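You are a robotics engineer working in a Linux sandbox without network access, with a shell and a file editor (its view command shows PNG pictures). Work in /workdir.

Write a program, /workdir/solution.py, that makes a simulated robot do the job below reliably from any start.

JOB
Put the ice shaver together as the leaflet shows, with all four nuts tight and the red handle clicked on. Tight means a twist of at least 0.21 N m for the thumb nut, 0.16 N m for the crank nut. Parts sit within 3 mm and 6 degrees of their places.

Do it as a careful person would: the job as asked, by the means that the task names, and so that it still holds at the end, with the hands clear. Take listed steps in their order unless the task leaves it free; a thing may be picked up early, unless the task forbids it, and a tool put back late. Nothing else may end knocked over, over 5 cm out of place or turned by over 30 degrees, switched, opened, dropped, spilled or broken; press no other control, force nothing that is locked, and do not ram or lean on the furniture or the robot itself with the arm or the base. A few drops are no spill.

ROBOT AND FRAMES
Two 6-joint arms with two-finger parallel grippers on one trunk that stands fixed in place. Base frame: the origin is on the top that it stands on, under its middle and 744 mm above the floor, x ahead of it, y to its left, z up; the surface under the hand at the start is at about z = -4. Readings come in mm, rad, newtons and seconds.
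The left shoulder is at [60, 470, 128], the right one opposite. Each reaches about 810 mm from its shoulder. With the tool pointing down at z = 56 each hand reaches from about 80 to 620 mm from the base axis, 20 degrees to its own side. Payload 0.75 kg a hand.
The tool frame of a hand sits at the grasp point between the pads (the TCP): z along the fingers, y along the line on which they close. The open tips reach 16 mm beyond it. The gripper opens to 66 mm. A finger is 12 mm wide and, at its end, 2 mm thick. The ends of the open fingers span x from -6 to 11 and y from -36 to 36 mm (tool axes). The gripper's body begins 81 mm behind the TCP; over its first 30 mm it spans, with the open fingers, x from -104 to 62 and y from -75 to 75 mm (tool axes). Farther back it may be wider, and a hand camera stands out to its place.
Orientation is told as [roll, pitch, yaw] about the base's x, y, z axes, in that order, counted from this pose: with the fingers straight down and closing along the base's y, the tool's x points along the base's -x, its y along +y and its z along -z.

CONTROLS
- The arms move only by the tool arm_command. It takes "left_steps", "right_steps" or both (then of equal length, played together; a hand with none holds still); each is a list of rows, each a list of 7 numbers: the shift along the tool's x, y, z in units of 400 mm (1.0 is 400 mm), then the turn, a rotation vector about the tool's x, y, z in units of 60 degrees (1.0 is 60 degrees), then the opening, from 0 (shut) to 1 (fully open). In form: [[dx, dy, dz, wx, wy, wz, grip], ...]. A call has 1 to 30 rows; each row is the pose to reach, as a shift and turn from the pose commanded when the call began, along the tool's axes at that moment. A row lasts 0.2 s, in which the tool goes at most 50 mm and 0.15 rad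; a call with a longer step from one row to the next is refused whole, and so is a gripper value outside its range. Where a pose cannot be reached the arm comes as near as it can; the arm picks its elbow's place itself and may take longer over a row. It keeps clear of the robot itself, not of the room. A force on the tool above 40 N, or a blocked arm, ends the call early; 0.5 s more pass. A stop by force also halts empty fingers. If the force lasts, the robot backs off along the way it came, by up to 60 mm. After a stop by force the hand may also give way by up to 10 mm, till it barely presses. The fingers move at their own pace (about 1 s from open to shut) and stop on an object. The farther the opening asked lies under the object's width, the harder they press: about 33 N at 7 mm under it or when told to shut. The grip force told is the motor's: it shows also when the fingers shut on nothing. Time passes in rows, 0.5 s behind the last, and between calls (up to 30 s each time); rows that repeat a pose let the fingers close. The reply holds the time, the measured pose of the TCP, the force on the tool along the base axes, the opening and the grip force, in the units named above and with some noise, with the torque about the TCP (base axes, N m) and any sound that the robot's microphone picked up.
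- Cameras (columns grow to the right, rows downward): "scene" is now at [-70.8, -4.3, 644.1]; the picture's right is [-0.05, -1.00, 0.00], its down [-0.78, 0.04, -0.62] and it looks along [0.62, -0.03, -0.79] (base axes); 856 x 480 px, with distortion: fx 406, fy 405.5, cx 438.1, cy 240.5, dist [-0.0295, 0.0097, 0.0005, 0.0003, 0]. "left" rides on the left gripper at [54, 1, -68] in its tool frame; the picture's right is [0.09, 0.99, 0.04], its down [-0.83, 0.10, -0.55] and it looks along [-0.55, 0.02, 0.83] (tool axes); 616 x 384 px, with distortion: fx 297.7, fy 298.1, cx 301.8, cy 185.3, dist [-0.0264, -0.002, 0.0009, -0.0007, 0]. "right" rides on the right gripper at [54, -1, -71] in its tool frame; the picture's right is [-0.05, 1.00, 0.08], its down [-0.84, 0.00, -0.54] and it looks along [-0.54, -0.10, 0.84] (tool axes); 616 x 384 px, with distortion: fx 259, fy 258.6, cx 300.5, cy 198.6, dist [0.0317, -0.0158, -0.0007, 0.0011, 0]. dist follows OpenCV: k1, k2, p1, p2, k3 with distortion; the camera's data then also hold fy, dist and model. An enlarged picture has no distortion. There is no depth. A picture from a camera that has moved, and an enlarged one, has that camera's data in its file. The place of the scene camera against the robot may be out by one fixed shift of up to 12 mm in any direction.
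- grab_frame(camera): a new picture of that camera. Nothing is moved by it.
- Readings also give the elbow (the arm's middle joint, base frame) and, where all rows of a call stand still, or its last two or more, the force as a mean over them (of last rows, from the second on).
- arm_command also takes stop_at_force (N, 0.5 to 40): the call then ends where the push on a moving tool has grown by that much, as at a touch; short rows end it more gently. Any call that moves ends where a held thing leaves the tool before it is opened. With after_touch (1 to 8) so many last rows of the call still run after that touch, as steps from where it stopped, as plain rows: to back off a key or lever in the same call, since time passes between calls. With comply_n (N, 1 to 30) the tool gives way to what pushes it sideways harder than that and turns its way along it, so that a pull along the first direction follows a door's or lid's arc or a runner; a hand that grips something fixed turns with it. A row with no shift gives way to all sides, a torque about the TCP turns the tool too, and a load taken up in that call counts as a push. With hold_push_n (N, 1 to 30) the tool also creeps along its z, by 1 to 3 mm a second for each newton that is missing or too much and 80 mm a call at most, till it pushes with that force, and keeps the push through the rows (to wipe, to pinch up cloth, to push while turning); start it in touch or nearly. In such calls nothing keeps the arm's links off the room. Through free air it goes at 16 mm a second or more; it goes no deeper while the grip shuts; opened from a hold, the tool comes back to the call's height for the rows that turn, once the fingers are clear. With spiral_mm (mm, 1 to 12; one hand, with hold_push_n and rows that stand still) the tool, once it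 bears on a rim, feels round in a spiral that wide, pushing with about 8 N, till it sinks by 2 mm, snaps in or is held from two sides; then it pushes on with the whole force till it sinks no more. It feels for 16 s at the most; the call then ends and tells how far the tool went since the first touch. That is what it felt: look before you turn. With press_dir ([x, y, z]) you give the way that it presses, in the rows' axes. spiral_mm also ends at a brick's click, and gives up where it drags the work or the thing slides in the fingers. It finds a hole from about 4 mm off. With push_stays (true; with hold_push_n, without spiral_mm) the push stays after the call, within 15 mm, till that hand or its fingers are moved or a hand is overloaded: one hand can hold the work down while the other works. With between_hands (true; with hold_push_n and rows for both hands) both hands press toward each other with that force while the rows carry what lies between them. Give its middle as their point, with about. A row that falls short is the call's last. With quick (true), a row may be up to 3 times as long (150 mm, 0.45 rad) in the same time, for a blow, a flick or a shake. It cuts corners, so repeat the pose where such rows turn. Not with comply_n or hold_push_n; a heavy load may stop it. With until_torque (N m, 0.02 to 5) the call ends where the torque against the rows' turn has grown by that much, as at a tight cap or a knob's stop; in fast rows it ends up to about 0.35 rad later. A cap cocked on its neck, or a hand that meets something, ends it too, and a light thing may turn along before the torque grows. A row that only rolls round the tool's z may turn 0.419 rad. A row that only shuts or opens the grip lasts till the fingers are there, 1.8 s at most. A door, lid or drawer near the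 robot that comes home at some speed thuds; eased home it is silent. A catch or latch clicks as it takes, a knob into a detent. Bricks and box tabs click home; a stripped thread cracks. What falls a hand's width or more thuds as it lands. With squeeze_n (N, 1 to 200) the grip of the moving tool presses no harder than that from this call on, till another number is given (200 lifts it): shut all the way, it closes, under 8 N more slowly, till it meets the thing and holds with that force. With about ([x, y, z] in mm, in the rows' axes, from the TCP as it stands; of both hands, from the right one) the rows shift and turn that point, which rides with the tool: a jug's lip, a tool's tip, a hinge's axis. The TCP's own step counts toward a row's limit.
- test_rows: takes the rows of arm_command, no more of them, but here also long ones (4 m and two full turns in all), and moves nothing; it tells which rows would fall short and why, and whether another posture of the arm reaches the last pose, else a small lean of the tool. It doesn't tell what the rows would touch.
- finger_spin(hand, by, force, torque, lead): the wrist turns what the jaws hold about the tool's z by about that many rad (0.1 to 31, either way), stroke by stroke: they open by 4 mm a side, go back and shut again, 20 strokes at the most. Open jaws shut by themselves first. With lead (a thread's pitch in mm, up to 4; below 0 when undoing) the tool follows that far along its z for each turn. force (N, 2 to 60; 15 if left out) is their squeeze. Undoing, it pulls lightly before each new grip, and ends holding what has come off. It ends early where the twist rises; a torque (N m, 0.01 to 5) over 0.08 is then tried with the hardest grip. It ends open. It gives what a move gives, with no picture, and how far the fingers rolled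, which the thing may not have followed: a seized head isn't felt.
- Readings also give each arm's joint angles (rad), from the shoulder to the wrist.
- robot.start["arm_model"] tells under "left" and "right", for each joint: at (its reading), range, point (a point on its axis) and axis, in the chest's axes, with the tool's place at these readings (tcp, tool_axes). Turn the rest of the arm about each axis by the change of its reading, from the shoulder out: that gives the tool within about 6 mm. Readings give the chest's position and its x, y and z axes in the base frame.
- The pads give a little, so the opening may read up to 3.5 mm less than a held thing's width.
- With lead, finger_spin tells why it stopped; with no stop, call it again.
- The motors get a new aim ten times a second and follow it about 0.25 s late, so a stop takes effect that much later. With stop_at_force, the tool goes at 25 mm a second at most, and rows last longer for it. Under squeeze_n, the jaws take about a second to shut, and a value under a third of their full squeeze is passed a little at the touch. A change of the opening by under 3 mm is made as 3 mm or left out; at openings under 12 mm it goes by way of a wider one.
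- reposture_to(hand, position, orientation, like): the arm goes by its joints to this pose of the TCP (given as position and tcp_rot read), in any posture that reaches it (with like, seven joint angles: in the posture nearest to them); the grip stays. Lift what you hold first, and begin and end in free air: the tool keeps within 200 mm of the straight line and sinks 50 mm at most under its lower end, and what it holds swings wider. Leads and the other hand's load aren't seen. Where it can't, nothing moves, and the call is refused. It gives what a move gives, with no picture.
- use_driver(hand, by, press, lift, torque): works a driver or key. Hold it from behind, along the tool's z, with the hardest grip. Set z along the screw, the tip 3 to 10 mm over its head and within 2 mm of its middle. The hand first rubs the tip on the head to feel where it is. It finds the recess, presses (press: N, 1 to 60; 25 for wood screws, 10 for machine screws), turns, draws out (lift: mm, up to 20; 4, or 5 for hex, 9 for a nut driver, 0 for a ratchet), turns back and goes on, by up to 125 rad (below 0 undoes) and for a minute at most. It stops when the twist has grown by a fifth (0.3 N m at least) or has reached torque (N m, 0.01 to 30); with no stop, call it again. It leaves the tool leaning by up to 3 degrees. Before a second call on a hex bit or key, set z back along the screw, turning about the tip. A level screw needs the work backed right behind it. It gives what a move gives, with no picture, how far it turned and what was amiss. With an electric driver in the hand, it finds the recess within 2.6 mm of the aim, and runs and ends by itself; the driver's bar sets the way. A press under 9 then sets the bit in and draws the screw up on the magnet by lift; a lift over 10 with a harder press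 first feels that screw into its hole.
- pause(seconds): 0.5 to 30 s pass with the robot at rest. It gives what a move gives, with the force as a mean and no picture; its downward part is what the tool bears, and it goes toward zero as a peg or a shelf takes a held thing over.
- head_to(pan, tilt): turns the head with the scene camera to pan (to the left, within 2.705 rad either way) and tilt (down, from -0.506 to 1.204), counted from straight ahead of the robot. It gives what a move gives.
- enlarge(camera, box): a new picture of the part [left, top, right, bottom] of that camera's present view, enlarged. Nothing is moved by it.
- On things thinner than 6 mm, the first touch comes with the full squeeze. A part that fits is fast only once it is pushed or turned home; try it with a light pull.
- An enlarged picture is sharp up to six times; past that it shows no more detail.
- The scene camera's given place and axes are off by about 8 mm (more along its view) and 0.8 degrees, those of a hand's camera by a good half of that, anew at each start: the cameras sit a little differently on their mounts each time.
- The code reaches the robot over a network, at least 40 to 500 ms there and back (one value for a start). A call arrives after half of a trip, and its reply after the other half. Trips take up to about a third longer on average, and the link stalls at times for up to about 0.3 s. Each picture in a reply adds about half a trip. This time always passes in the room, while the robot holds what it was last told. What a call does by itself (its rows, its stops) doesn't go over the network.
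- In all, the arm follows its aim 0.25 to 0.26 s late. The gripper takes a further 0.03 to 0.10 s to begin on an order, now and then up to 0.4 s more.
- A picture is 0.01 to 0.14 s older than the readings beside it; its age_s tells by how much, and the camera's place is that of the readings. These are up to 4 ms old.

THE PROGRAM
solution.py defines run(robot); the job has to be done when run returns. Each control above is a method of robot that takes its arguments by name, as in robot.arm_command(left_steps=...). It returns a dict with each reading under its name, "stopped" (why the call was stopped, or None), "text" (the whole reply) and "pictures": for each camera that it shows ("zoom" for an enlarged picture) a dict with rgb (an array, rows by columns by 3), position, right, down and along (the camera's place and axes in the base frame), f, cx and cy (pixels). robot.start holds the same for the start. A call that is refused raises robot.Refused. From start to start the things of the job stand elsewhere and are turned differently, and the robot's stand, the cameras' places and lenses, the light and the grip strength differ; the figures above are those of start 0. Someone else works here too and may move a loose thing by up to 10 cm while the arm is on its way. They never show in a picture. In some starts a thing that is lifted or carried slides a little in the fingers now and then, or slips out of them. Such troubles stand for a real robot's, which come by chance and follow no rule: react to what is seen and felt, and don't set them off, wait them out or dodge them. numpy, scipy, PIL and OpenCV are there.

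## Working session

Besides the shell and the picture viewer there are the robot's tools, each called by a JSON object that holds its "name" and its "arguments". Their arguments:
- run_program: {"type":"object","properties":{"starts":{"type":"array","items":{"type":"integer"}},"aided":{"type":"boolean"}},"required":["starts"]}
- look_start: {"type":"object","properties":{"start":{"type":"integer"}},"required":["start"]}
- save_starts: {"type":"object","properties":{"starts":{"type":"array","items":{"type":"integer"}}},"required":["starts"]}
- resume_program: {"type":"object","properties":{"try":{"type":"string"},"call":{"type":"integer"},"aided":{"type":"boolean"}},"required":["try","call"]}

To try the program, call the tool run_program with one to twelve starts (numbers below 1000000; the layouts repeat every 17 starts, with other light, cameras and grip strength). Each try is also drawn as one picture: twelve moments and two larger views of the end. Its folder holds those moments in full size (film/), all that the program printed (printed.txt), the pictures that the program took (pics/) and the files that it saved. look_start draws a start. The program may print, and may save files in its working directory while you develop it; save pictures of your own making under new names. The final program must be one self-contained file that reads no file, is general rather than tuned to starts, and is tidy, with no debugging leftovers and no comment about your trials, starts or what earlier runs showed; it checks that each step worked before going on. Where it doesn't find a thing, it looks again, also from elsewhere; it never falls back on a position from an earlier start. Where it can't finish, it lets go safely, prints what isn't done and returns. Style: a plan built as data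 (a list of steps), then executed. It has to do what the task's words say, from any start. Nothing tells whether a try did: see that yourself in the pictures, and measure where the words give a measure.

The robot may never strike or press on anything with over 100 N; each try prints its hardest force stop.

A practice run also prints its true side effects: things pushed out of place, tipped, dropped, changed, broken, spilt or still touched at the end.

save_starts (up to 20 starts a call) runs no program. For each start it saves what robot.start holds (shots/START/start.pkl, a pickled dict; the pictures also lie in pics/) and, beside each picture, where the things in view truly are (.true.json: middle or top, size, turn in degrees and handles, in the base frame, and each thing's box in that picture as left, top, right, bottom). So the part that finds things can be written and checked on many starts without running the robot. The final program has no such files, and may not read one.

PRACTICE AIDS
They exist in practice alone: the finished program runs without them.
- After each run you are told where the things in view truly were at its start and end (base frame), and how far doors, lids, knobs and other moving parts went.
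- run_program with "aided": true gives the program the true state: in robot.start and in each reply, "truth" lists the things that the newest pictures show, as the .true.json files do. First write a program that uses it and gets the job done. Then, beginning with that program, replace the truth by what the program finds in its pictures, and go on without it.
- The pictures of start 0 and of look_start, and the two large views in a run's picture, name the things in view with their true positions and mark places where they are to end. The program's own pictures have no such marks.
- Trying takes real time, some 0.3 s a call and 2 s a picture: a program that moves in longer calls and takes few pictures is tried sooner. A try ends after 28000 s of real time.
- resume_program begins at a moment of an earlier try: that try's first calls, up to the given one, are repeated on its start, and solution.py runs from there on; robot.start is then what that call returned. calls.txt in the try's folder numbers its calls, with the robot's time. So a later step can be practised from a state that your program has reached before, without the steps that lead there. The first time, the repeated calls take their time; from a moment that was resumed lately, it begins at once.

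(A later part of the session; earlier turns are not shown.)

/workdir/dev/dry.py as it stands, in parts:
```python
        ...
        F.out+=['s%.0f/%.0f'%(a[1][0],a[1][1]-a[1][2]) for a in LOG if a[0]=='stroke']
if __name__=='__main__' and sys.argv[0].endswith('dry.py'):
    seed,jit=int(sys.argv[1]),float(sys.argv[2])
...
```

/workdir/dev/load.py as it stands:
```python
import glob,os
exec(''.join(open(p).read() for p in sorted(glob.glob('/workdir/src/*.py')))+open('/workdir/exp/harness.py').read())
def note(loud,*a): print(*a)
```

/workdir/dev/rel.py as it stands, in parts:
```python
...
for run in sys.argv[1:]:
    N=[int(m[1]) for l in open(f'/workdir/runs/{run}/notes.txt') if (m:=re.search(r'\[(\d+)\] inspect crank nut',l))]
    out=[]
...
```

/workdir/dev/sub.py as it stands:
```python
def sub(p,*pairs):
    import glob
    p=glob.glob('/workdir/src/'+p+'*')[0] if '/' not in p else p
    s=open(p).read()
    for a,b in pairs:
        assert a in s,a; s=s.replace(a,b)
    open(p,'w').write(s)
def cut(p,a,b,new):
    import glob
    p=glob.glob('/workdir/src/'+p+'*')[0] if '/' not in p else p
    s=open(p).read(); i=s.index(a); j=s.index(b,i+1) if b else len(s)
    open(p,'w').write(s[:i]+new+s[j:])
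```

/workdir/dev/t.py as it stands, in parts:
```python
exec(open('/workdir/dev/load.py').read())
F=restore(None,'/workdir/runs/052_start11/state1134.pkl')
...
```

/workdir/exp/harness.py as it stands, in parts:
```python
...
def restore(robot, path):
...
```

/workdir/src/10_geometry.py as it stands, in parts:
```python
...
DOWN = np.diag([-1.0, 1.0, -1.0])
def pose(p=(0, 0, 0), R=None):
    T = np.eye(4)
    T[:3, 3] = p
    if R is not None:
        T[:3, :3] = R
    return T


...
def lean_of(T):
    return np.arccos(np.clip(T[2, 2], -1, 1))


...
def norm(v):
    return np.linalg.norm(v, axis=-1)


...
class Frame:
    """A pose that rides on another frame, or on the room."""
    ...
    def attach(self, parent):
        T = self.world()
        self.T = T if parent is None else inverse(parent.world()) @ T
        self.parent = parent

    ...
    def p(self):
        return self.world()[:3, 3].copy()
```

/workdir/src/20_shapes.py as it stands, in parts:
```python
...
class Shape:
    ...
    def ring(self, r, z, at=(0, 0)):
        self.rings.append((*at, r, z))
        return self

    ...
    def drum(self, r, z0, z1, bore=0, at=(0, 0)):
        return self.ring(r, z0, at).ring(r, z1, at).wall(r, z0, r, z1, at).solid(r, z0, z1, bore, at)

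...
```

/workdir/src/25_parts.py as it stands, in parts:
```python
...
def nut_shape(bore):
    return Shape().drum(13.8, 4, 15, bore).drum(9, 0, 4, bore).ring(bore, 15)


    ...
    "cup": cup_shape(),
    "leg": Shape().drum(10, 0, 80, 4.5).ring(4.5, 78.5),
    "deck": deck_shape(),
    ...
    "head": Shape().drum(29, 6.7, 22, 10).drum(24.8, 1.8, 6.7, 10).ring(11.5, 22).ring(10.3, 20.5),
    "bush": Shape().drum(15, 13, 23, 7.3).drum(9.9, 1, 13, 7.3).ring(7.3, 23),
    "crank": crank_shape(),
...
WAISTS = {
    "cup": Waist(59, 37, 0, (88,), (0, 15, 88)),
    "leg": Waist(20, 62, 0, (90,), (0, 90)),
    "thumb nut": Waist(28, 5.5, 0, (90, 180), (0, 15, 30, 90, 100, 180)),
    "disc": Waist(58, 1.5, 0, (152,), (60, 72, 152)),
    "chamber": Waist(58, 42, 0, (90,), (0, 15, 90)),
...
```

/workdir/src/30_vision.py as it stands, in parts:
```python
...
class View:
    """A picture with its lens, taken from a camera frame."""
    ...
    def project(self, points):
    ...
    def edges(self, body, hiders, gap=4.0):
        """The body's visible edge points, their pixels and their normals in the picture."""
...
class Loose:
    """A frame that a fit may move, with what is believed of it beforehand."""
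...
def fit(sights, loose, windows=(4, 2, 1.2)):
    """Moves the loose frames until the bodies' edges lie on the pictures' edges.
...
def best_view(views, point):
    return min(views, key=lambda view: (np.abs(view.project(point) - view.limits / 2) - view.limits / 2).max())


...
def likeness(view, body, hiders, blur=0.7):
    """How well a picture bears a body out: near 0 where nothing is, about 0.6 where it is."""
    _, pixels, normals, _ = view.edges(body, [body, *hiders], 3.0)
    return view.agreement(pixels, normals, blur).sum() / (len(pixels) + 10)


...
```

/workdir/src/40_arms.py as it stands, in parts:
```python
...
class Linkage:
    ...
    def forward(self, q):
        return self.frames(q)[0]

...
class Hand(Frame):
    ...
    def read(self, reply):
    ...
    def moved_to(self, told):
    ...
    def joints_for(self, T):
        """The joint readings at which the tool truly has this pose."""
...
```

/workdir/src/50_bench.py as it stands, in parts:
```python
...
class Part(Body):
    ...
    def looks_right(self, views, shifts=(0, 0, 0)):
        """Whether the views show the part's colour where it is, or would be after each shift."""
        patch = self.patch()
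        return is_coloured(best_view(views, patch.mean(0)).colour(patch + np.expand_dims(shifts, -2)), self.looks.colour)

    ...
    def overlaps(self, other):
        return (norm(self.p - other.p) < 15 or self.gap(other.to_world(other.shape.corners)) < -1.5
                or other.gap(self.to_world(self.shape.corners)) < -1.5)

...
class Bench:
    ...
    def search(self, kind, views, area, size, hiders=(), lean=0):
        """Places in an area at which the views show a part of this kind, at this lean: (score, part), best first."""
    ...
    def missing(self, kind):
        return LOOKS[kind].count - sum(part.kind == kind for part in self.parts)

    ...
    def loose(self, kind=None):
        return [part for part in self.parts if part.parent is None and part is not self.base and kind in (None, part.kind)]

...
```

```bash
cd /workdir; cat > dev/falls.sh <<'EOF'
r=$1; shift
for k in "$@"; do echo "== $k"; grep -h -E 'TROUBLE|CRASH|FELL|^\*.*found|stand up|set down|DROP|gone' runs/${r}_start$k/notes.txt | grep -v -E '^. \[(2.|3.)\] found' | python3 -c "
import sys,re
for l in sys.stdin:
    l=l.replace('np.float64','').replace('.0,',',').replace('.0]',']').rstrip()
    if 'FELL' in l or 'set down' in l: l=re.sub(r\"\('[^']*', [-\d]+, [-\d]+, [-\d]+, 0, \[[^]]*\]\),? ?\",'.',l)
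    l=re.sub(r\"\['(check|drop)'.*, ('\w+')\] None\",r'\2',l); print(l[2:170])
"; done
EOF
bash dev/falls.sh 053 1 5 6 7 8 9 10 11; grep -h STATE runs/052_start18/notes.txt | tail -n 1
```

```text
== 1
[77] DROP leg 50 90.01
[92] found leg 0.6 [342.81 275.41  14.82] 90 {0: 0.38, 90: 0.6}
[92] FELL leg:90 [..('er leg', 321, 309, 27, 90, [4, 32])]
[99] stand up leg 90.01 0.0 [125.   180.    -3.77]
[110] TROUBLE stand leg:90 the fingers missed the leg 'pick'
[125] gone thumb nut 0.26 [244.5  345.35   4.93]
[125] found thumb nut 0.57 [238.76 342.24   5.54] 0 {90: 0.15, 180: 0.3, 0: 0.57}
[132] stand up leg 90.11 0.0 [125.   180.    -3.77]
[143] TROUBLE stand leg:90 the fingers missed the leg 'pick'
[165] stand up leg 89.91 0.0 [125.   180.    -3.77]
[179] TROUBLE stand leg:90 the fingers missed the leg 'pick'
== 5
[72] TROUBLE drop cup:90 the fingers missed the cup 'pick'
[97] TROUBLE drop cup:90 the fingers missed the cup 'pick'
[122] TROUBLE drop cup:90 the fingers missed the cup 'pick'
[137] FELL cup:90 [.]
[147] TROUBLE drop disc:130 the fingers met something beside the disc 'pick'
[171] TROUBLE drop disc:130 the fingers met something beside the disc 'pick'
[195] TROUBLE drop disc:130 the fingers met something beside the disc 'pick'
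[209] FELL disc:130 [.]
== 6
[80] DROP thumb nut 50 90.34
[95] gone crank nut 0.02 [263.47 181.16  -1.18]
[95] found crank nut 0.6 [258.54 168.4   -0.85] 0 {180: 0.33, 90: 0.35, 0: 0.6}
[95] FELL thumb nut:90 [.('mb nut', 465, 219, -171, 90, [1, 38]), .]
[111] found thumb nut 0.45 [242.03 104.1    4.41] 90 {90: 0.45}
[120] stand up thumb nut 90.01 15.0 [ 125.   -178.62   -6.94]
[128] TROUBLE stand thumb nut:90 the thumb nut is not where it was 'look_at'
[142] gone thumb nut 0.06 [234.15 104.41  10.88]
[158] found thumb nut 0.42 [241.5   87.91   4.11] 90 {90: 0.42, 0: 0.19, 180: 0.16}
[167] stand up thumb nut 90.01 15.0 [ 125.   -178.62   -6.94]
[175] TROUBLE stand thumb nut:90 the cup is not where it was 'expect_near'
[189] gone cup 0.1 [295.12  73.86  -1.08]
[189] gone thumb nut 0.01 [241.08  86.59   3.54]
[189] found cup 0.58 [326.    91.45  -0.54] 0 {88: 0.48, 0: 0.58}
[194] found thumb nut 0.46 [ 276.86 -409.7    12.08] 90 {0: 0.67, 90: 0.46, 180: 0.33}
[203] stand up thumb nut 90.01 15.0 [125.   178.62  -6.94]
[213] TROUBLE stand thumb nut:90 the fingers met something beside the thumb nut 'pick'
[219] TROUBLE drop handle:90 the thumb nut is not where it was 'expect_near'
[233] gone thumb nut 0.05 [ 277.6  -407.88    9.02]
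[250] DROP handle 50 91.92
[265] found handle 0.45 [ 339.18 -460.91    7.36] 80 {80: 0.45, 0: 0.25}
[265] found thumb nut 0.43 [312.41  80.05  -1.85] 0 {0: 0.43, 180: 0.41, 90: 0.26}
[265] FELL handle:90 []
[272] stand up handle 80.01 0.0 [125.  180.   -9.2]
[290] TROUBLE stand handle:90 the right arm does not reach there 'go'
[307] TROUBLE stand handle:90 the right arm does not reach there ['recover', 'set_down', 'travel', 'glide', 'go'] None
[321] gone thumb nut 0.38 [312.05  79.92  -1.85]
[323] TROUBLE stand handle:90 the right arm does not reach there ['recover', 'set_down', 'travel', 'glide', 'go'] None
[338] found handle 0.49 [164.35 151.75  -1.17] 80 {0: 0.17, 80: 0.49}
[338] FELL disc:0 [.]
== 7
[66] TROUBLE drop chamber:90 the chamber is not where it was 'look_at'
[80] gone chamber -0.04 [304.79  42.77  12.82]
[80] found chamber 0.61 [299.03  68.09   1.58] 0 {90: 0.25, 0: 0.61}
[97] DROP chamber 50 90.63
[113] FELL chamber:90 [('hamber', 288, 63, 142, 90, [-8, 77]), .]
[118] found chamber 0.64 [454.83 -25.98  24.65] 90 {0: 0.27, 90: 0.64}
[127] stand up chamber 90.01 90.01 [ 125.   -134.56   25.33]
[133] TROUBLE stand chamber:90 the chamber is not where it was 'look_at'
[148] gone chamber 0.07 [465.75 -22.49  28.91]
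[153] found chamber 0.64 [455.18 -25.81  24.66] 90 {0: 0.48, 90: 0.64}
[162] stand up chamber 90.01 90.01 [ 125.   -134.56   25.33]
[168] TROUBLE stand chamber:90 the chamber is not where it was 'look_at'
[183] gone chamber 0.03 [454.68 -32.74  20.47]
[188] found chamber 0.56 [454.96 -26.83  25.34] 90 {0: 0.5, 90: 0.67}
[197] stand up chamber 90.01 90.01 [ 125.   -134.56   25.33]
[203] TROUBLE stand chamber:90 the chamber is not where it was 'look_at'
[223] DROP bush 50 90.52
[238] gone chamber 0.03 [443.91 -34.25  30.23]
[238] FELL bush:90 [('s bush', 423, -146, -129, 90, [6, 50])]
[243] found bush 0.47 [ 238.03 -398.11   10.13] 90 {180: 0.25, 0: 0.29, 90: 0.47}
[252] stand up bush 90.01 12.0 [127.63 -88.48  -4.88]
[262] TROUBLE stand bush:90 the right arm stopped: stopped in row 4 (right hand): the force on the tool passed its limit at 45 N (the readings are from after the stop);
[278] gone crank nut 0.11 [ 278.78 -417.28    2.85]
[278] gone bush 0.06 [ 238.84 -398.46   -3.33]
[278] found crank nut 0.64 [ 285.7  -415.08    3.64] 0 {180: 0.38, 90: 0.4, 0: 0.64}
[298] found bush 0.5 [406.08  10.38  19.38] 90 {180: 0.12, 0: 0.12, 90: 0.5}
[307] stand up bush 90.01 12.0 [ 126.52 -177.37   -4.88]
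[313] TROUBLE stand bush:90 the bush is not where it was 'look_at'
[328] gone bush 0.1 [404.68   8.49  29.61]
[348] found bush 0.47 [408.05  11.47  19.65] 90 {180: 0.24, 0: 0.31, 90: 0.47}
[357] stand up bush 90.01 12.0 [ 126.52 -177.37   -4.88]
[363] TROUBLE stand bush:90 the bush is not where it was 'look_at'
[394] gone bush 0.08 [404.97   8.49  33.94]
[394] found handle 0.48 [ 284.95 -462.05   11.19] 80 {0: 0.34, 80: 0.48}
[394] FELL handle:0 []
[401] stand up handle 80.01 80.01 [ 140.98 -152.32    3.33]
[416] TROUBLE stand handle:0 the crank nut is not where it was 'expect_near'
[430] gone crank nut 0.09 [ 288.08 -411.89    3.65]
[430] found crank nut 0.65 [ 294.1  -403.92    3.75] 0 {180: 0.37, 0: 0.65, 90: 0.37}
[436] set down [-0.37 -1.05 -1.11] 79.5 []
[453] found handle 0.53 [ 144.49 -160.2     2.83] 80 {0: 0.27, 80: 0.53}
[459] stand up handle 80.01 0.0 [145.    90.    -6.04]
[485] set down [0.48 1.86 1.97] 0.63 []
[503] found handle 0.54 [146.17  93.99  -6.08] 0 {80: 0.34, 0: 0.54}
== 8
[79] DROP head 50 90.47
[94] FELL head:90 [('r head', 418, -215, 14, 21, [-11, 37])]
[128] found head 0.53 [ 441.87 -257.79   18.03] 90 {90: 0.53}
[137] stand up head 90.01 20.0 [125.   175.99  -3.6 ]
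[142] TROUBLE stand head:90 the head is not where it was 'look_at'
[156] gone head 0.05 [ 442.04 -257.27   18.31]
[190] found head 0.5 [ 462.43 -296.91   16.55] 90 {90: 0.5}
[199] stand up head 90.01 20.0 [125.   175.99  -3.6 ]
[204] TROUBLE stand head:90 the head is not where it was 'look_at'
[218] gone head 0.02 [ 457.71 -296.38   20.51]
[252] found head 0.51 [ 461.74 -294.68   17.77] 90 {90: 0.51}
[261] stand up head 90.01 20.0 [125.   175.99  -3.6 ]
[266] TROUBLE stand head:90 the head is not where it was 'look_at'
[286] DROP leg 50 90.23
[301] gone head 0.03 [ 458.56 -295.5    19.69]
[301] found leg 0.61 [357.15 200.28   6.94] 90 {0: 0.68, 90: 0.61}
[301] FELL leg:90 [..('er leg', 335, 224, 63, 90, [-1, 25])]
[308] stand up leg 90.01 0.0 [125.   180.   -10.23]
[322] TROUBLE stand leg:90 the leg is not where it was 'expect_near'
[336] found head 0.4 [390.86 111.9   26.26] 90 {180: 0.05, 0: 0.53, 90: 0.4}
[342] set down [ 0.31  2.57 -0.68] 0.86 [..('er leg', 137, 187, -67, 1, [-5, 74])]
[359] found leg 0.68 [125.34 181.92 -10.53] 0 {0: 0.68}
[389] found crank 0.61 [ 275.45 -294.33    3.84] 0 {0: 0.61}
[389] FELL crank:0 [..]
== 9
[71] TROUBLE drop disc:130 the fingers met something beside the disc 'pick'
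[96] TROUBLE drop disc:130 the fingers met something beside the disc 'pick'
[122] TROUBLE drop disc:130 the fingers met something beside the disc 'pick'
[137] FELL disc:130 [.]
[153] DROP pusher 50 90.05
[168] FELL pusher:90 [('pusher', 387, -394, -129, 97, [-14, 55])]
[202] found pusher 0.48 [279.14 195.28  17.64] 102 {0: 0.16, 102: 0.48}
[211] stand up pusher 102.01 0.0 [125.   180.   -15.46]
[216] TROUBLE stand pusher:90 the pusher is not where it was 'look_at'
[230] gone pusher 0.14 [278.06 207.46  15.12]
[246] found pusher 0.45 [620.23 154.33  10.56] 102 {102: 0.45}
[255] TROUBLE stand pusher:90 the fallen pusher is out of reach 'stand_up'
[267] gone pusher 0.14 [620.23 154.33  10.56]
[283] found pusher 0.46 [620.46 154.07  10.39] 102 {102: 0.46}
[292] TROUBLE stand pusher:90 the fallen pusher is out of reach 'stand_up'
[321] gone pusher 0.13 [620.46 154.07  10.39]
[321] found bush 0.63 [ 349.26 -268.47   -7.84] 0 {0: 0.63}
[321] FELL bush:0 [.]
== 10
[77] DROP crank nut 110 130.47
[80] TROUBLE review the right arm does not reach there ['recover', 'clear_hands', 'park', 'travel', 'lift', 'go'] None
[82] TROUBLE review the right arm does not reach there ['recover', 'clear_hands', 'park', 'travel', 'lift', 'go'] None
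[84] TROUBLE review the right arm does not reach there ['recover', 'clear_hands', 'park', 'travel', 'lift', 'go'] None
[84] FELL crank nut:130 [('nk nut', 225, -364, 153, 170, [-3, 17])]
[105] found crank nut 0.46 [365.78  14.32  -1.53] 90 {0: 0.06, 180: 0.08, 90: 0.46}
[114] stand up crank nut 90.01 30.0 [125.   177.39 -16.75]
[120] TROUBLE stand crank nut:130 the crank nut is not where it was 'look_at'
[134] gone crank nut 0.19 [370.07  22.9   -1.74]
[146] found crank nut 0.41 [ 403.41 -522.99   -0.36] 90 {0: 0.14, 90: 0.41, 180: 0.11}
[155] stand up crank nut 90.01 0.0 [125.   180.   -21.02]
[160] TROUBLE stand crank nut:130 the crank nut is not where it was 'look_at'
[181] stand up crank nut 90.09 0.0 [125.   180.   -21.02]
[186] TROUBLE stand crank nut:130 the crank nut is not where it was 'look_at'
[199] TROUBLE drop cup:90 the fingers missed the cup 'pick'
[224] TROUBLE drop cup:90 the fingers missed the cup 'pick'
[250] TROUBLE drop cup:90 the fingers missed the cup 'pick'
[266] FELL cup:90 [.]
[295] found head 0.7 [ 394.68 -321.41  -13.93] 0 {0: 0.7}
[295] FELL head:0 [.]
== 11
[89] found leg 0.48 [351.42 371.81   2.95] 90 {0: 0.17, 90: 0.48}
[89] FELL leg:0 [..('er leg', 409, 341, -11, 103, [-7, 38])]
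[95] stand up leg 90.01 0.0 [125.   180.    -7.84]
[101] TROUBLE stand leg:0 the leg is not where it was 'look_at'
[122] stand up leg 89.91 0.0 [125.   180.    -7.84]
[128] TROUBLE stand leg:0 the leg is not where it was 'look_at'
[149] stand up leg 90.0 0.0 [125.   180.    -7.84]
[155] TROUBLE stand leg:0 the leg is not where it was 'look_at'
[174] DROP thumb nut 95 130.67
[190] found thumb nut 0.49 [280.71 135.9   16.83] 180 {90: 0.26, 0: 0.49, 180: 0.49}
[190] FELL thumb nut:130 [..('mb nut', 270, 136, -96, 180, [5, 21])]
[196] stand up thumb nut 180.01 90.01 [119.98 177.1    6.54]
[216] set down [ 1.42 -0.24  0.17] 89.99 [..('mb nut', 119, 181, -61, 90, [-7, 29])]
[265] found thumb nut 0.51 [125.09 175.13   7.42] 90 {0: 0.38, 180: 0.27, 90: 0.51}
[272] stand up thumb nut 90.01 0.0 [125.    90.    -7.84]
[296] set down [0.46 1.59 3.45] 0.77 [..('mb nut', 116, 92, 107, 1, [-3, 13])]
[313] found thumb nut 0.65 [125.15  91.96  -7.12] 0 {90: 0.24, 180: 0.34, 0: 0.65}
[342] found pusher 0.59 [ 386.96 -445.76    3.42] 0 {0: 0.59}
[342] FELL pusher:0 [.]
  [2041] === STATE take the hands clear and look the shaver over t 2635.2 cpu 247 MB 295
```

```bash
cd /workdir; ls runs/053_start2/pics | sed -n 1,60p | tr '\n' ' '; cat runs/053_start2/pics/$(ls runs/053_start2/pics | grep zoom.json | head -1); sed -n 15,22p runs/053_start2/calls.txt | cut -c1-200; cat dev/ov.py
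```

```text
000_left.json 000_left.png 000_right.json 000_right.png 000_scene.json 000_scene.png 004_right.json 004_right.png 007_right.json 007_right.png 009_right.json 009_right.png 014_left.json 014_left.png 016_left.json 016_left.png 018_left.json 018_left.png 021_scene.json 021_scene.png 022_zoom.json 022_zoom.png 023_zoom.json 023_zoom.png 024_zoom.json 024_zoom.png 025_zoom.json 025_zoom.png 026_zoom.json 026_zoom.png 027_zoom.json 027_zoom.png 028_zoom.json 028_zoom.png 029_zoom.json 029_zoom.png 030_zoom.json 030_zoom.png 031_scene.json 031_scene.png 034_right.json 034_right.png 038_right.json 038_right.png 040_right.json 040_right.png 044_right.json 044_right.png 049_right.json 049_right.png 055_left.json 055_left.png 059_left.json 059_left.png 061_left.json 061_left.png 065_left.json 065_left.png 069_left.json 069_left.png {"position": [-74.8, -14.5, 640.9], "right": [-0.1686, -0.9857, 0.0], "down": [-0.796, 0.1361, -0.5898], "along": [0.5814, -0.0994, -0.8075], "f": 960.2, "cx": 872.3, "cy": -94.0, "age_s": 0.038}15 19.1 s arm_command
16 19.2 s grab_frame
17 20.7 s head_to
18 20.9 s grab_frame
19 21.2 s enlarge
20 21.4 s enlarge
21 21.7 s enlarge
22 21.9 s enlarge
import sys,glob,cv2,numpy as np
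a=sys.argv[1:]
d=sorted(glob.glob('/workdir/runs/*/'))[-1]
if '_' in a[0]: d='/workdir/runs/'+a.pop(0)+'/'
ims=[cv2.imread(d+'o%04d.jpg'%int(n)) for n in a]; w=max(i.shape[1] for i in ims)
W=np.vstack([np.pad(i,((0,0),(0,w-i.shape[1]),(0,0))) for i in ims]); k=min(1,1900/w)
cv2.imwrite('/workdir/dev/a.jpg',cv2.resize(W,None,fx=k,fy=k,interpolation=cv2.INTER_AREA))
```

```bash
cd /workdir; cat > dev/fall.py <<'EOF'
exec(open('/workdir/dev/load.py').read())
import json,re,sys
def pic(p):
    d=json.load(open(p[:-3]+'json')); d['rgb']=cv2.imread(p)[...,::-1].copy(); return d
def groups(run):
    P=sorted(glob.glob(f'/workdir/runs/{run}/pics/*.png'),key=lambda p:int(os.path.basename(p).split('_')[0]))
    G=[P[i-9:i+1] for i in range(9,len(P)) if 'scene' in P[i] and all('zoom' in p for p in P[i-9:i])]
    calls=[int(m) for m in re.findall(r'\[(\d+)\] shaver',open(f'/workdir/runs/{run}/notes.txt').read())]
    assert len(G)==len(calls)+1,(len(G),len(calls)); return dict(zip([0]+[c+1 for c in calls],G))
# start, review call, kind, true x, y, lean
CASES=[(0,230,'leg',324,330,87),(1,92,'leg',321,309,90),(2,95,'bush',298,-256,180),(2,208,'bush',110,184,90),(2,253,'bush',154,98,90),(2,317,'chamber',389,-350,90),(2,392,'pusher',369,-582,102),(2,438,'pusher',129,-77,102),
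(3,93,'handle',290,-480,80),(3,138,'handle',120,-180,80),(3,218,'crank nut',269,210,90),(3,262,'crank nut',160,104,180),(3,292,'leg',400,400,90),(4,92,'pusher',338,-432,102),(4,194,'thumb nut',295,435,5),(4,242,'cup',102,180,180),
(6,95,'thumb nut',465,219,90),(6,265,'handle',339,-460,80),(7,113,'chamber',288,63,90),(7,238,'bush',423,-146,90),(7,394,'handle',285,-460,80),(8,94,'head',418,-215,21),(8,301,'leg',335,224,90),(9,168,'pusher',387,-394,97),
(10,134,'crank nut',225,-364,170),(11,89,'leg',409,341,103),(11,190,'thumb nut',270,136,180),(11,234,'thumb nut',119,181,90),(0,95,'thumb nut',267,147,180),(0,304,'crank',309,-248,0)]
def case(c):
    k,call,kind,x,y,lean=c; run=f'053_start{k}'; G=groups(run); call=min(G,key=lambda n:abs(n-call))
    S=sorted(int(p.split('state')[-1][:-4]) for p in glob.glob(f'/workdir/runs/{run}/state*.pkl'))
    F=restore(None,f'/workdir/runs/{run}/state{max(s for s in S if s<call)}.pkl'); B=F.bench
    for h in F.hands: h.held=None; h.moved_to(h.linkage.forward(h.joints_for(pose(h.linkage.shoulder*(1,.95,1)+(240,0,140),DOWN))))
    t=json.load(open(f'/workdir/shots/{k}/pics/000_scene.true.json'))['things'][0]['centre']
    at=np.r_[np.array([x,y])-t[:2]+B.base.p[:2],B.table+20]
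    B.parts=[p for p in B.parts if not p.fallen]
    if not B.missing(kind): B.parts.remove(min(B.loose(kind),key=lambda p:norm(p.p-at)))
    return F,[View(pic(p),B.head) for p in G[call][:9]],at
if __name__=='__main__' and sys.argv[0].endswith('fall.py'):
    ims=[]
    for n,c in enumerate(CASES):
        F,vs,at=case(c); v=best_view(vs,at); u=v.project(at)
        im=cv2.resize(cv2.getRectSubPix(v.rgb,(200,200),tuple(u)),(300,300),interpolation=cv2.INTER_CUBIC); cv2.putText(im,f'{n} {c[2]} {c[5]}',(3,15),0,.5,(255,255,0)); ims.append(im)
    cv2.imwrite('/workdir/dev/a.jpg',np.vstack([np.hstack(ims[i:i+6]) for i in range(0,30,6)])[...,::-1],[1,92])
EOF
python3 dev/fall.py
```

```text
(no output)
```

View /workdir/dev/a.jpg

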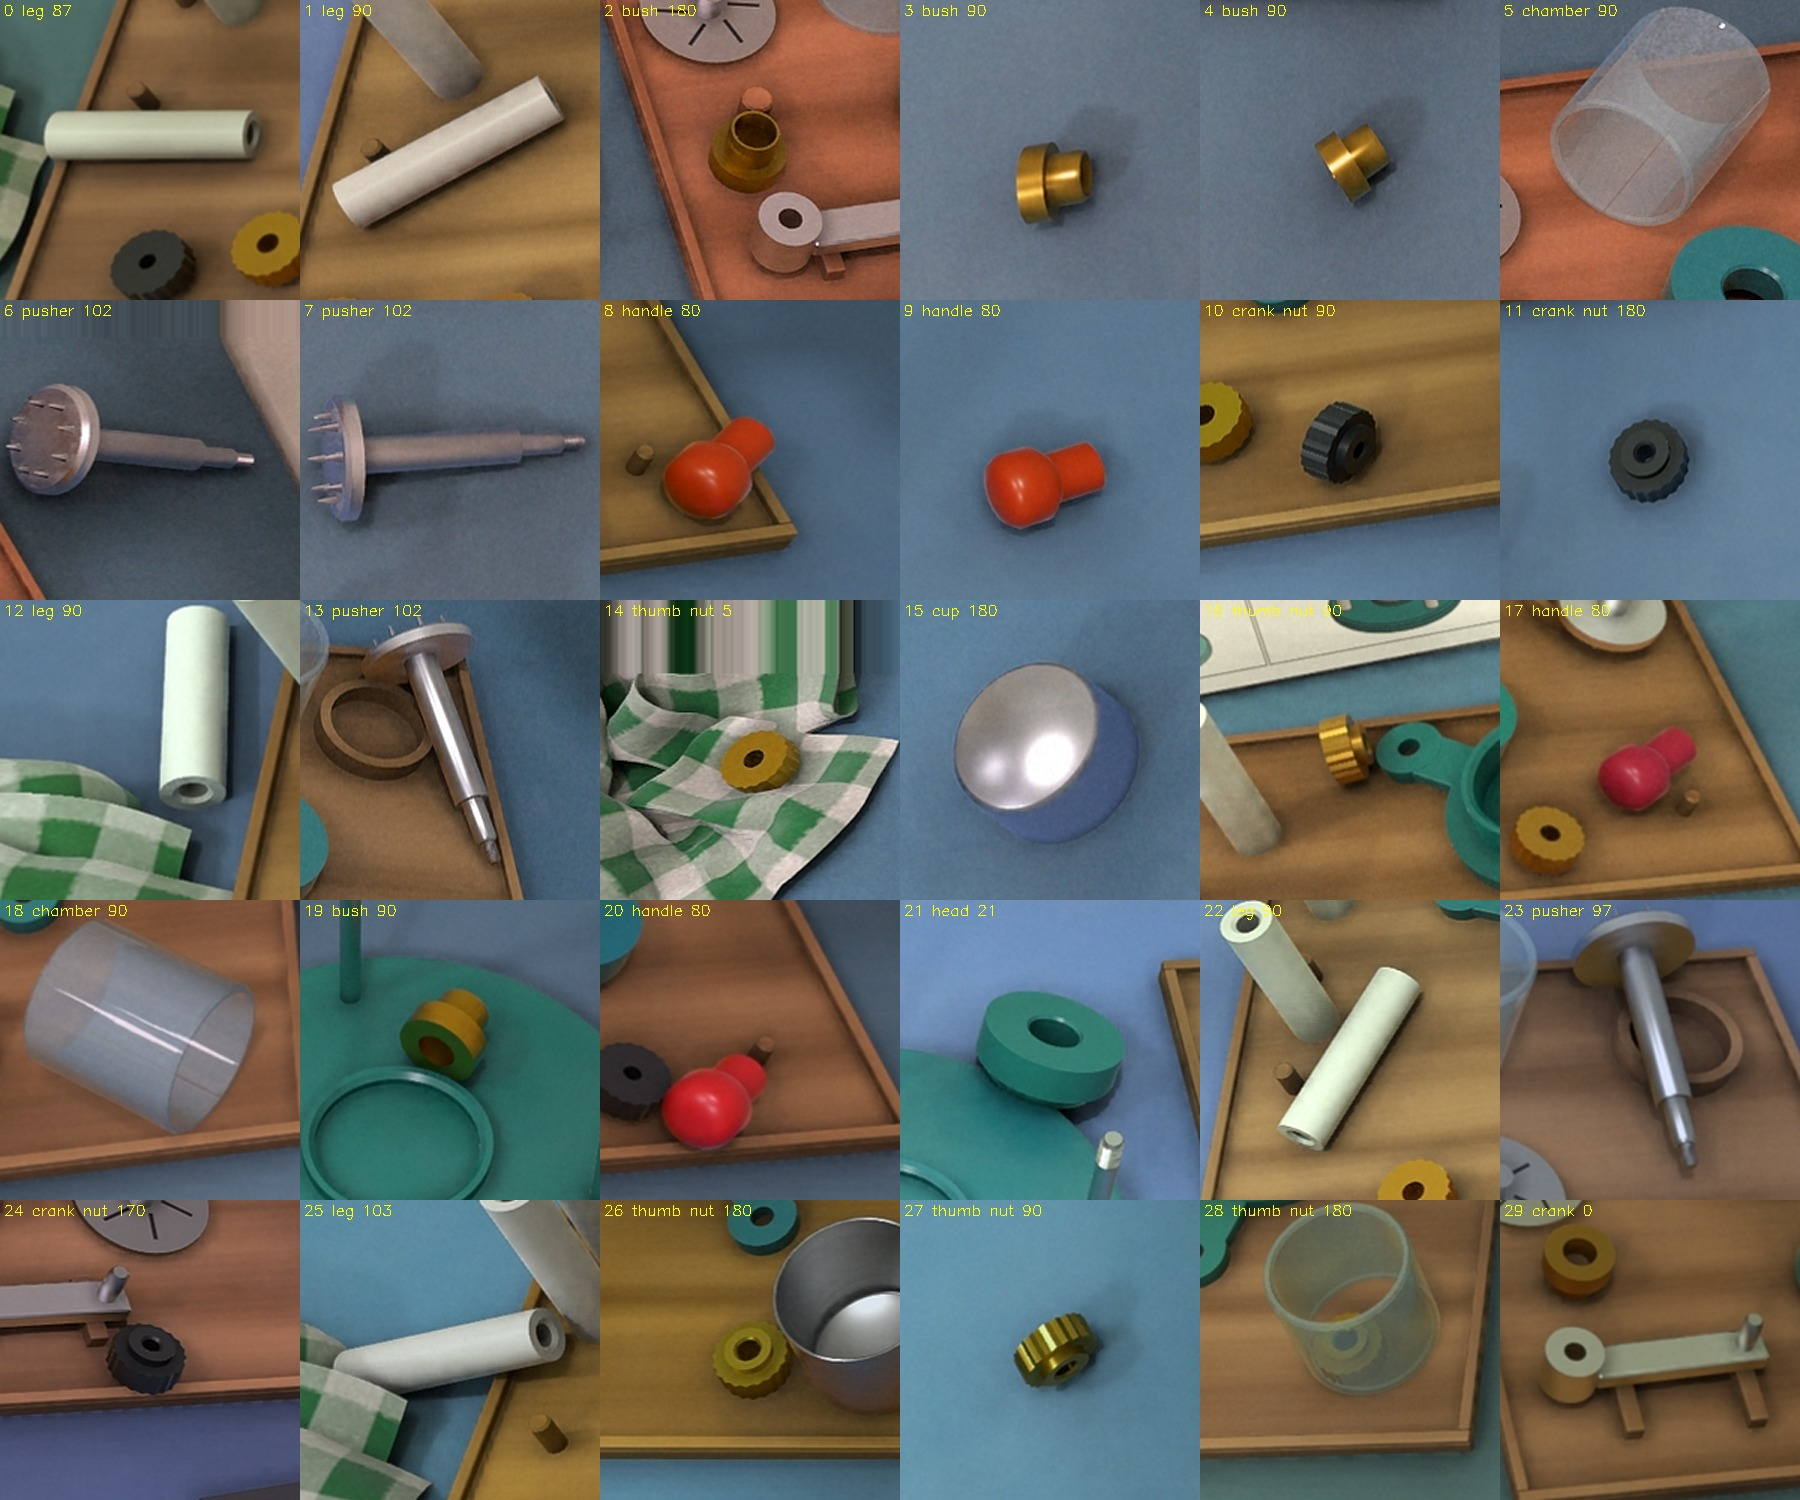

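```bash
cd /workdir; ls runs/053_start11 | grep '^o' | tr '\n' ' '; echo; ls runs/053_start2 | grep '^o' | tr '\n' ' '; echo;  ls runs/053_start1 | grep '^o' | tr '\n' ' '; python3 - <<'EOF'
import cv2,numpy as np,glob
def g(k,lo):
    p=[p for p in sorted(glob.glob(f'/workdir/runs/053_start{k}/o*.jpg')) if int(p[-8:-4])>=lo][0]; print(p); im=cv2.imread(p); return np.hstack([im[:,150:650],im[:,1000:1450]])
cv2.imwrite('/workdir/dev/a.jpg',np.vstack([np.hstack([g(11,203),g(11,279)]),np.hstack([g(2,108),g(2,221)]),np.hstack([g(1,106),g(3,304)])]))
EOF
```

```text
o0064.jpg o0067.jpg o0073.jpg o0101.jpg o0128.jpg o0155.jpg o0162.jpg o0165.jpg o0170.jpg o0201.jpg o0204.jpg o0209.jpg o0214.jpg o0278.jpg o0281.jpg o0286.jpg o0292.jpg o0318.jpg o0321.jpg o0326.jpg 
o0067.jpg o0070.jpg o0075.jpg o0107.jpg o0110.jpg o0138.jpg o0141.jpg o0174.jpg o0177.jpg o0182.jpg o0188.jpg o0219.jpg o0222.jpg o0229.jpg o0233.jpg o0282.jpg o0289.jpg o0292.jpg o0298.jpg o0329.jpg o0332.jpg o0337.jpg o0343.jpg o0367.jpg o0370.jpg o0376.jpg o0403.jpg o0406.jpg o0412.jpg o0418.jpg o0540.jpg o0543.jpg o0549.jpg o0555.jpg 
o0065.jpg o0068.jpg o0073.jpg o0104.jpg o0107.jpg o0137.jpg o0140.jpg o0170.jpg o0173.jpg /workdir/runs/053_start11/o0204.jpg
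/workdir/runs/053_start11/o0281.jpg
/workdir/runs/053_start2/o0110.jpg
/workdir/runs/053_start2/o0222.jpg
/workdir/runs/053_start1/o0107.jpg
/workdir/runs/053_start3/o0305.jpg
```

View /workdir/dev/a.jpg

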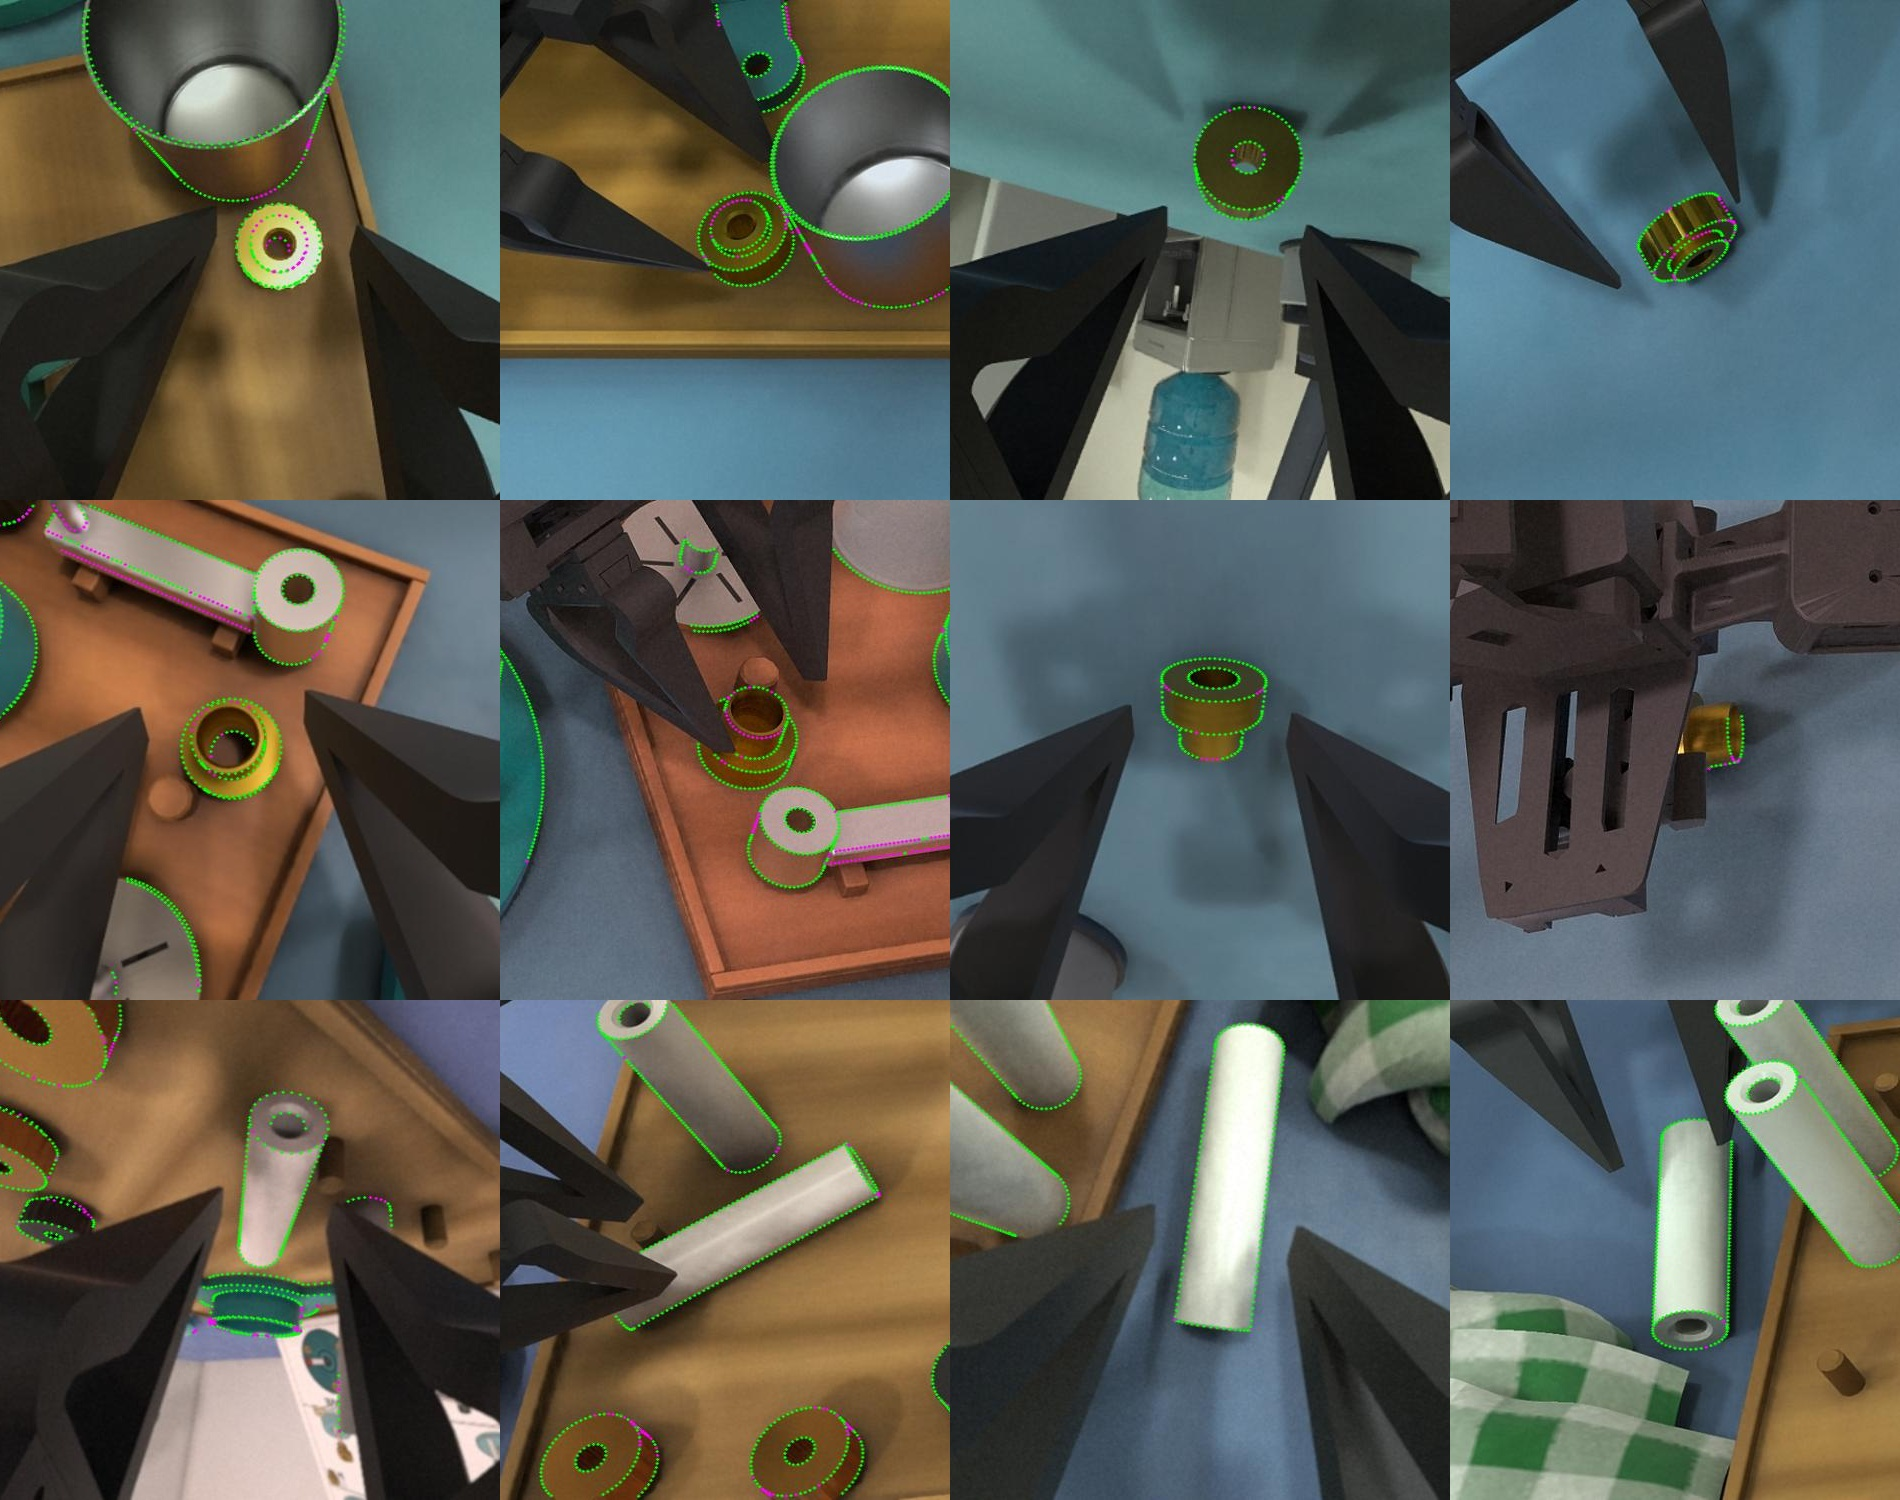

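```bash
cd /workdir; python3 - <<'EOF'
exec(open('/workdir/dev/sub.py').read())
sub('25',('.drum(9, 0, 4, bore).ring(bore, 15)','.drum(9, 0, 4, bore).ring(bore, 15).ring(bore + 1, 0)'),('.ring(4.5, 78.5)','.ring(4.5, 78.5).ring(4.5, 1.5)'),
('.ring(7.3, 23)','.ring(7.3, 23).ring(8.3, 0)'),('(88,), (0, 15, 88))','(88, 180), (0, 15, 88, 180))'))
EOF
cat > dev/fc.py <<'EOF'
exec(open('/workdir/dev/fall.py').read())
for n in map(int,sys.argv[1:]):
    c=CASES[n]; F,vs,at=case(c); B=F.bench; k=c[2]; H=B.parts+F.left.bodies+F.right.bodies; rows=[]
    for lean in (0,*(WAISTS[k].rests if k in WAISTS else ())):
        for s,p in B.search(k,vs,B.AREA,B.size,H,lean)[:8]:
            v=best_view(vs,p.middle); piv=Frame(pose(p.middle)); p.attach(piv)
            fit([(v,[p],[p,*H])],[Loose(piv,[3,3,2,.15,.15,.1])],(4,3,2,1.2)); p.attach(None)
            s2=likeness(v,p,H); N=len(v.edges(p,[p,*H],3.)[0]); N0=len(v.edges(p,[p],3.)[0])
            rows.append(((s2-.25)*N,f"{'*' if norm((p.middle-at)[:2])<45 else ''}{lean}>{lean_of(p.T)*57.3:.0f} {s:.2f}/{s2:.2f} n{N}/{N0} f{likeness(best_view(B.first_views,p.middle),p,H):.2f}{' C'*(not p.looks_right(vs))}{' O'*any(p.overlaps(o) for o in B.parts)}"))
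    rows.sort(reverse=True); print(n,k,c[5],'|',' | '.join([r[1] for r in rows if r[1][0]=='*'][:2]+[r[1] for r in rows if r[1][0]!='*'][:2]),flush=True)
EOF
(python3 dev/fc.py $(seq 0 14) > /tmp/a.txt 2>&1 &  python3 dev/fc.py $(seq 15 29) > /tmp/b.txt 2>&1; wait); cat /tmp/a.txt /tmp/b.txt
```

```text
0 leg 87 | *90>87 0.56/0.64 n142/142 f-0.04 | *90>91 0.43/0.43 n143/143 f0.07 | 0>0 0.70/0.70 n156/156 f0.51 O | 0>1 0.46/0.70 n126/156 f0.50 O
1 leg 90 | *0>0 0.69/0.69 n160/160 f0.63 O | *0>0 0.69/0.69 n160/160 f0.63 O | 0>3 0.50/0.52 n144/152 f0.52 O | 0>3 0.50/0.50 n152/152 f0.49 O
2 bush 180 | *180>178 0.51/0.51 n164/164 f-0.03 | *0>6 0.37/0.42 n121/121 f-0.06 | 0>19 0.09/0.48 n115/115 f0.49 C O | 0>6 0.35/0.41 n121/121 f0.40 O
3 bush 90 | *90>91 0.46/0.47 n164/164 f0.00 | *0>13 0.26/0.30 n109/109 f-0.01 | 0>7 0.36/0.40 n126/126 f0.40 O | 0>6 0.35/0.40 n123/123 f0.39 O
4 bush 90 | *0>17 0.23/0.29 n100/100 f-0.02 | *90>95 0.23/0.23 n152/152 f-0.00 | 0>6 0.14/0.41 n132/132 f0.41 C O | 0>6 0.35/0.39 n122/122 f0.40 O
5 chamber 90 | *90>90 0.55/0.54 n359/359 f0.05 | 0>5 0.34/0.45 n280/331 f0.43 O | 0>6 0.26/0.42 n295/354 f0.44 O
6 pusher 102 | *102>102 0.61/0.61 n198/198 f0.01 | 102>101 0.36/0.40 n243/346 f0.41 O | 102>100 0.29/0.33 n298/346 f0.33 O
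7 pusher 102 | *102>103 0.37/0.39 n252/252 f0.00 | 102>100 0.37/0.42 n253/348 f0.40 O | 102>100 0.37/0.42 n253/348 f0.40 O
8 handle 80 | *80>91 0.46/0.58 n81/81 f-0.03 | *80>91 0.13/0.29 n85/85 f0.05 | 0>11 0.27/0.31 n85/85 f0.06
9 handle 80 | *80>78 0.63/0.63 n84/84 f-0.00 | *0>10 0.42/0.49 n61/61 f-0.00
10 crank nut 90 | *90>88 0.52/0.52 n108/108 f0.12 | *0>27 0.33/0.44 n96/96 f0.01 C | 90>85 0.35/0.43 n204/204 f0.39 | 90>89 0.37/0.35 n190/190 f0.34 O
11 crank nut 180 | *180>180 0.59/0.59 n147/147 f0.01 | *0>1 0.58/0.59 n97/97 f0.00 | 90>84 0.33/0.42 n194/194 f0.38 | 90>88 0.32/0.39 n188/188 f0.36
12 leg 90 | *90>90 0.69/0.69 n156/156 f-0.04 | *90>90 0.40/0.40 n140/140 f0.39 | 0>0 0.76/0.76 n156/156 f0.73 O | 0>0 0.75/0.76 n156/156 f0.73 O
13 pusher 102 | *102>102 0.43/0.43 n282/282 f-0.00 | *102>102 0.43/0.43 n282/282 f0.00 | 102>103 0.28/0.31 n353/353 f0.29 | 102>107 0.25/0.28 n171/230 f0.28 O
14 thumb nut 5 | *0>6 0.59/0.63 n90/90 f0.03 | *180>173 0.36/0.39 n136/136 f0.03 | 90>84 0.36/0.50 n187/187 f0.40 | 0>1 0.61/0.62 n106/106 f0.54 O
15 cup 180 | *180>178 0.49/0.50 n225/225 f0.01 | *180>176 0.38/0.39 n222/222 f-0.00 | 88>87 0.46/0.57 n292/292 f0.57 | 88>87 0.46/0.57 n287/287 f0.57
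16 thumb nut 90 | *90>90 0.40/0.38 n136/187 f0.38 O | 0>1 0.62/0.64 n95/95 f0.60 O | 0>1 0.62/0.64 n95/95 f0.60 O
17 handle 80 | *80>88 0.49/0.57 n77/77 f0.11 | *80>71 0.25/0.30 n71/71 f0.06 | 80>73 0.11/0.30 n61/65 f0.30 C O | 80>78 0.18/0.15 n66/70 f0.14 O
18 chamber 90 | *90>92 0.42/0.44 n362/362 f0.04 | 90>92 0.41/0.52 n370/370 f0.51 | 90>92 0.40/0.52 n369/369 f0.51
19 bush 90 | *90>93 0.63/0.65 n99/149 f0.01 O | *90>93 0.63/0.65 n99/149 f0.01 O | 90>93 0.39/0.46 n216/216 f0.46 C | 90>87 0.35/0.36 n223/223 f0.37
20 handle 80 | *80>75 0.51/0.59 n75/79 f-0.07 O | *80>82 0.30/0.29 n85/85 f0.02 | 80>74 0.28/0.42 n58/69 f0.38 O | 0>6 0.34/0.36 n83/83 f0.00
21 head 21 | *0>3 0.38/0.42 n181/226 f-0.02 O | *90>85 0.35/0.38 n210/235 f-0.01 O | 90>124 0.35/0.50 n253/294 f0.50 O | 90>90 0.38/0.42 n363/363 f0.45
22 leg 90 | *0>0 0.68/0.68 n143/143 f0.52 O | *0>0 0.68/0.68 n143/143 f0.52 O | 0>0 0.69/0.69 n157/157 f0.66 O | 90>84 0.41/0.44 n148/148 f0.43
23 pusher 97 | *102>98 0.40/0.48 n296/296 f-0.06 | 102>99 0.28/0.28 n209/209 f0.28 | 102>103 0.27/0.28 n190/220 f0.25 O
24 crank nut 170 | *180>171 0.39/0.49 n154/154 f0.14 | *0>10 0.36/0.44 n101/101 f0.10 | 90>87 0.41/0.53 n179/179 f0.52 | 90>84 0.42/0.53 n129/129 f0.51
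25 leg 103 | *90>78 0.44/0.63 n150/150 f0.00 | 0>0 0.64/0.62 n137/153 f0.45 O | 0>0 0.61/0.59 n128/149 f0.56 O
26 thumb nut 180 | *180>179 0.56/0.56 n149/149 f0.05 | *180>179 0.56/0.56 n149/149 f0.05 | 0>1 0.56/0.57 n105/105 f0.56 O | 0>1 0.56/0.56 n99/100 f0.53 O
27 thumb nut 90 | *90>87 0.39/0.39 n112/112 f-0.01 | *0>20 0.33/0.38 n98/98 f-0.01 | 0>1 0.57/0.57 n105/105 f0.56 O | 0>1 0.56/0.56 n100/100 f0.52 O
28 thumb nut 180 | *90>90 0.34/0.32 n182/182 f0.18 | *90>90 0.30/0.28 n191/191 f0.18 | 0>2 0.62/0.63 n102/103 f0.61 O | 0>2 0.65/0.65 n86/102 f0.54 O
29 crank 0 | *0>1 0.62/0.62 n254/254 f0.12 | 0>9 0.34/0.38 n208/241 f0.36 | 0>11 0.34/0.35 n232/232 f0.34
```

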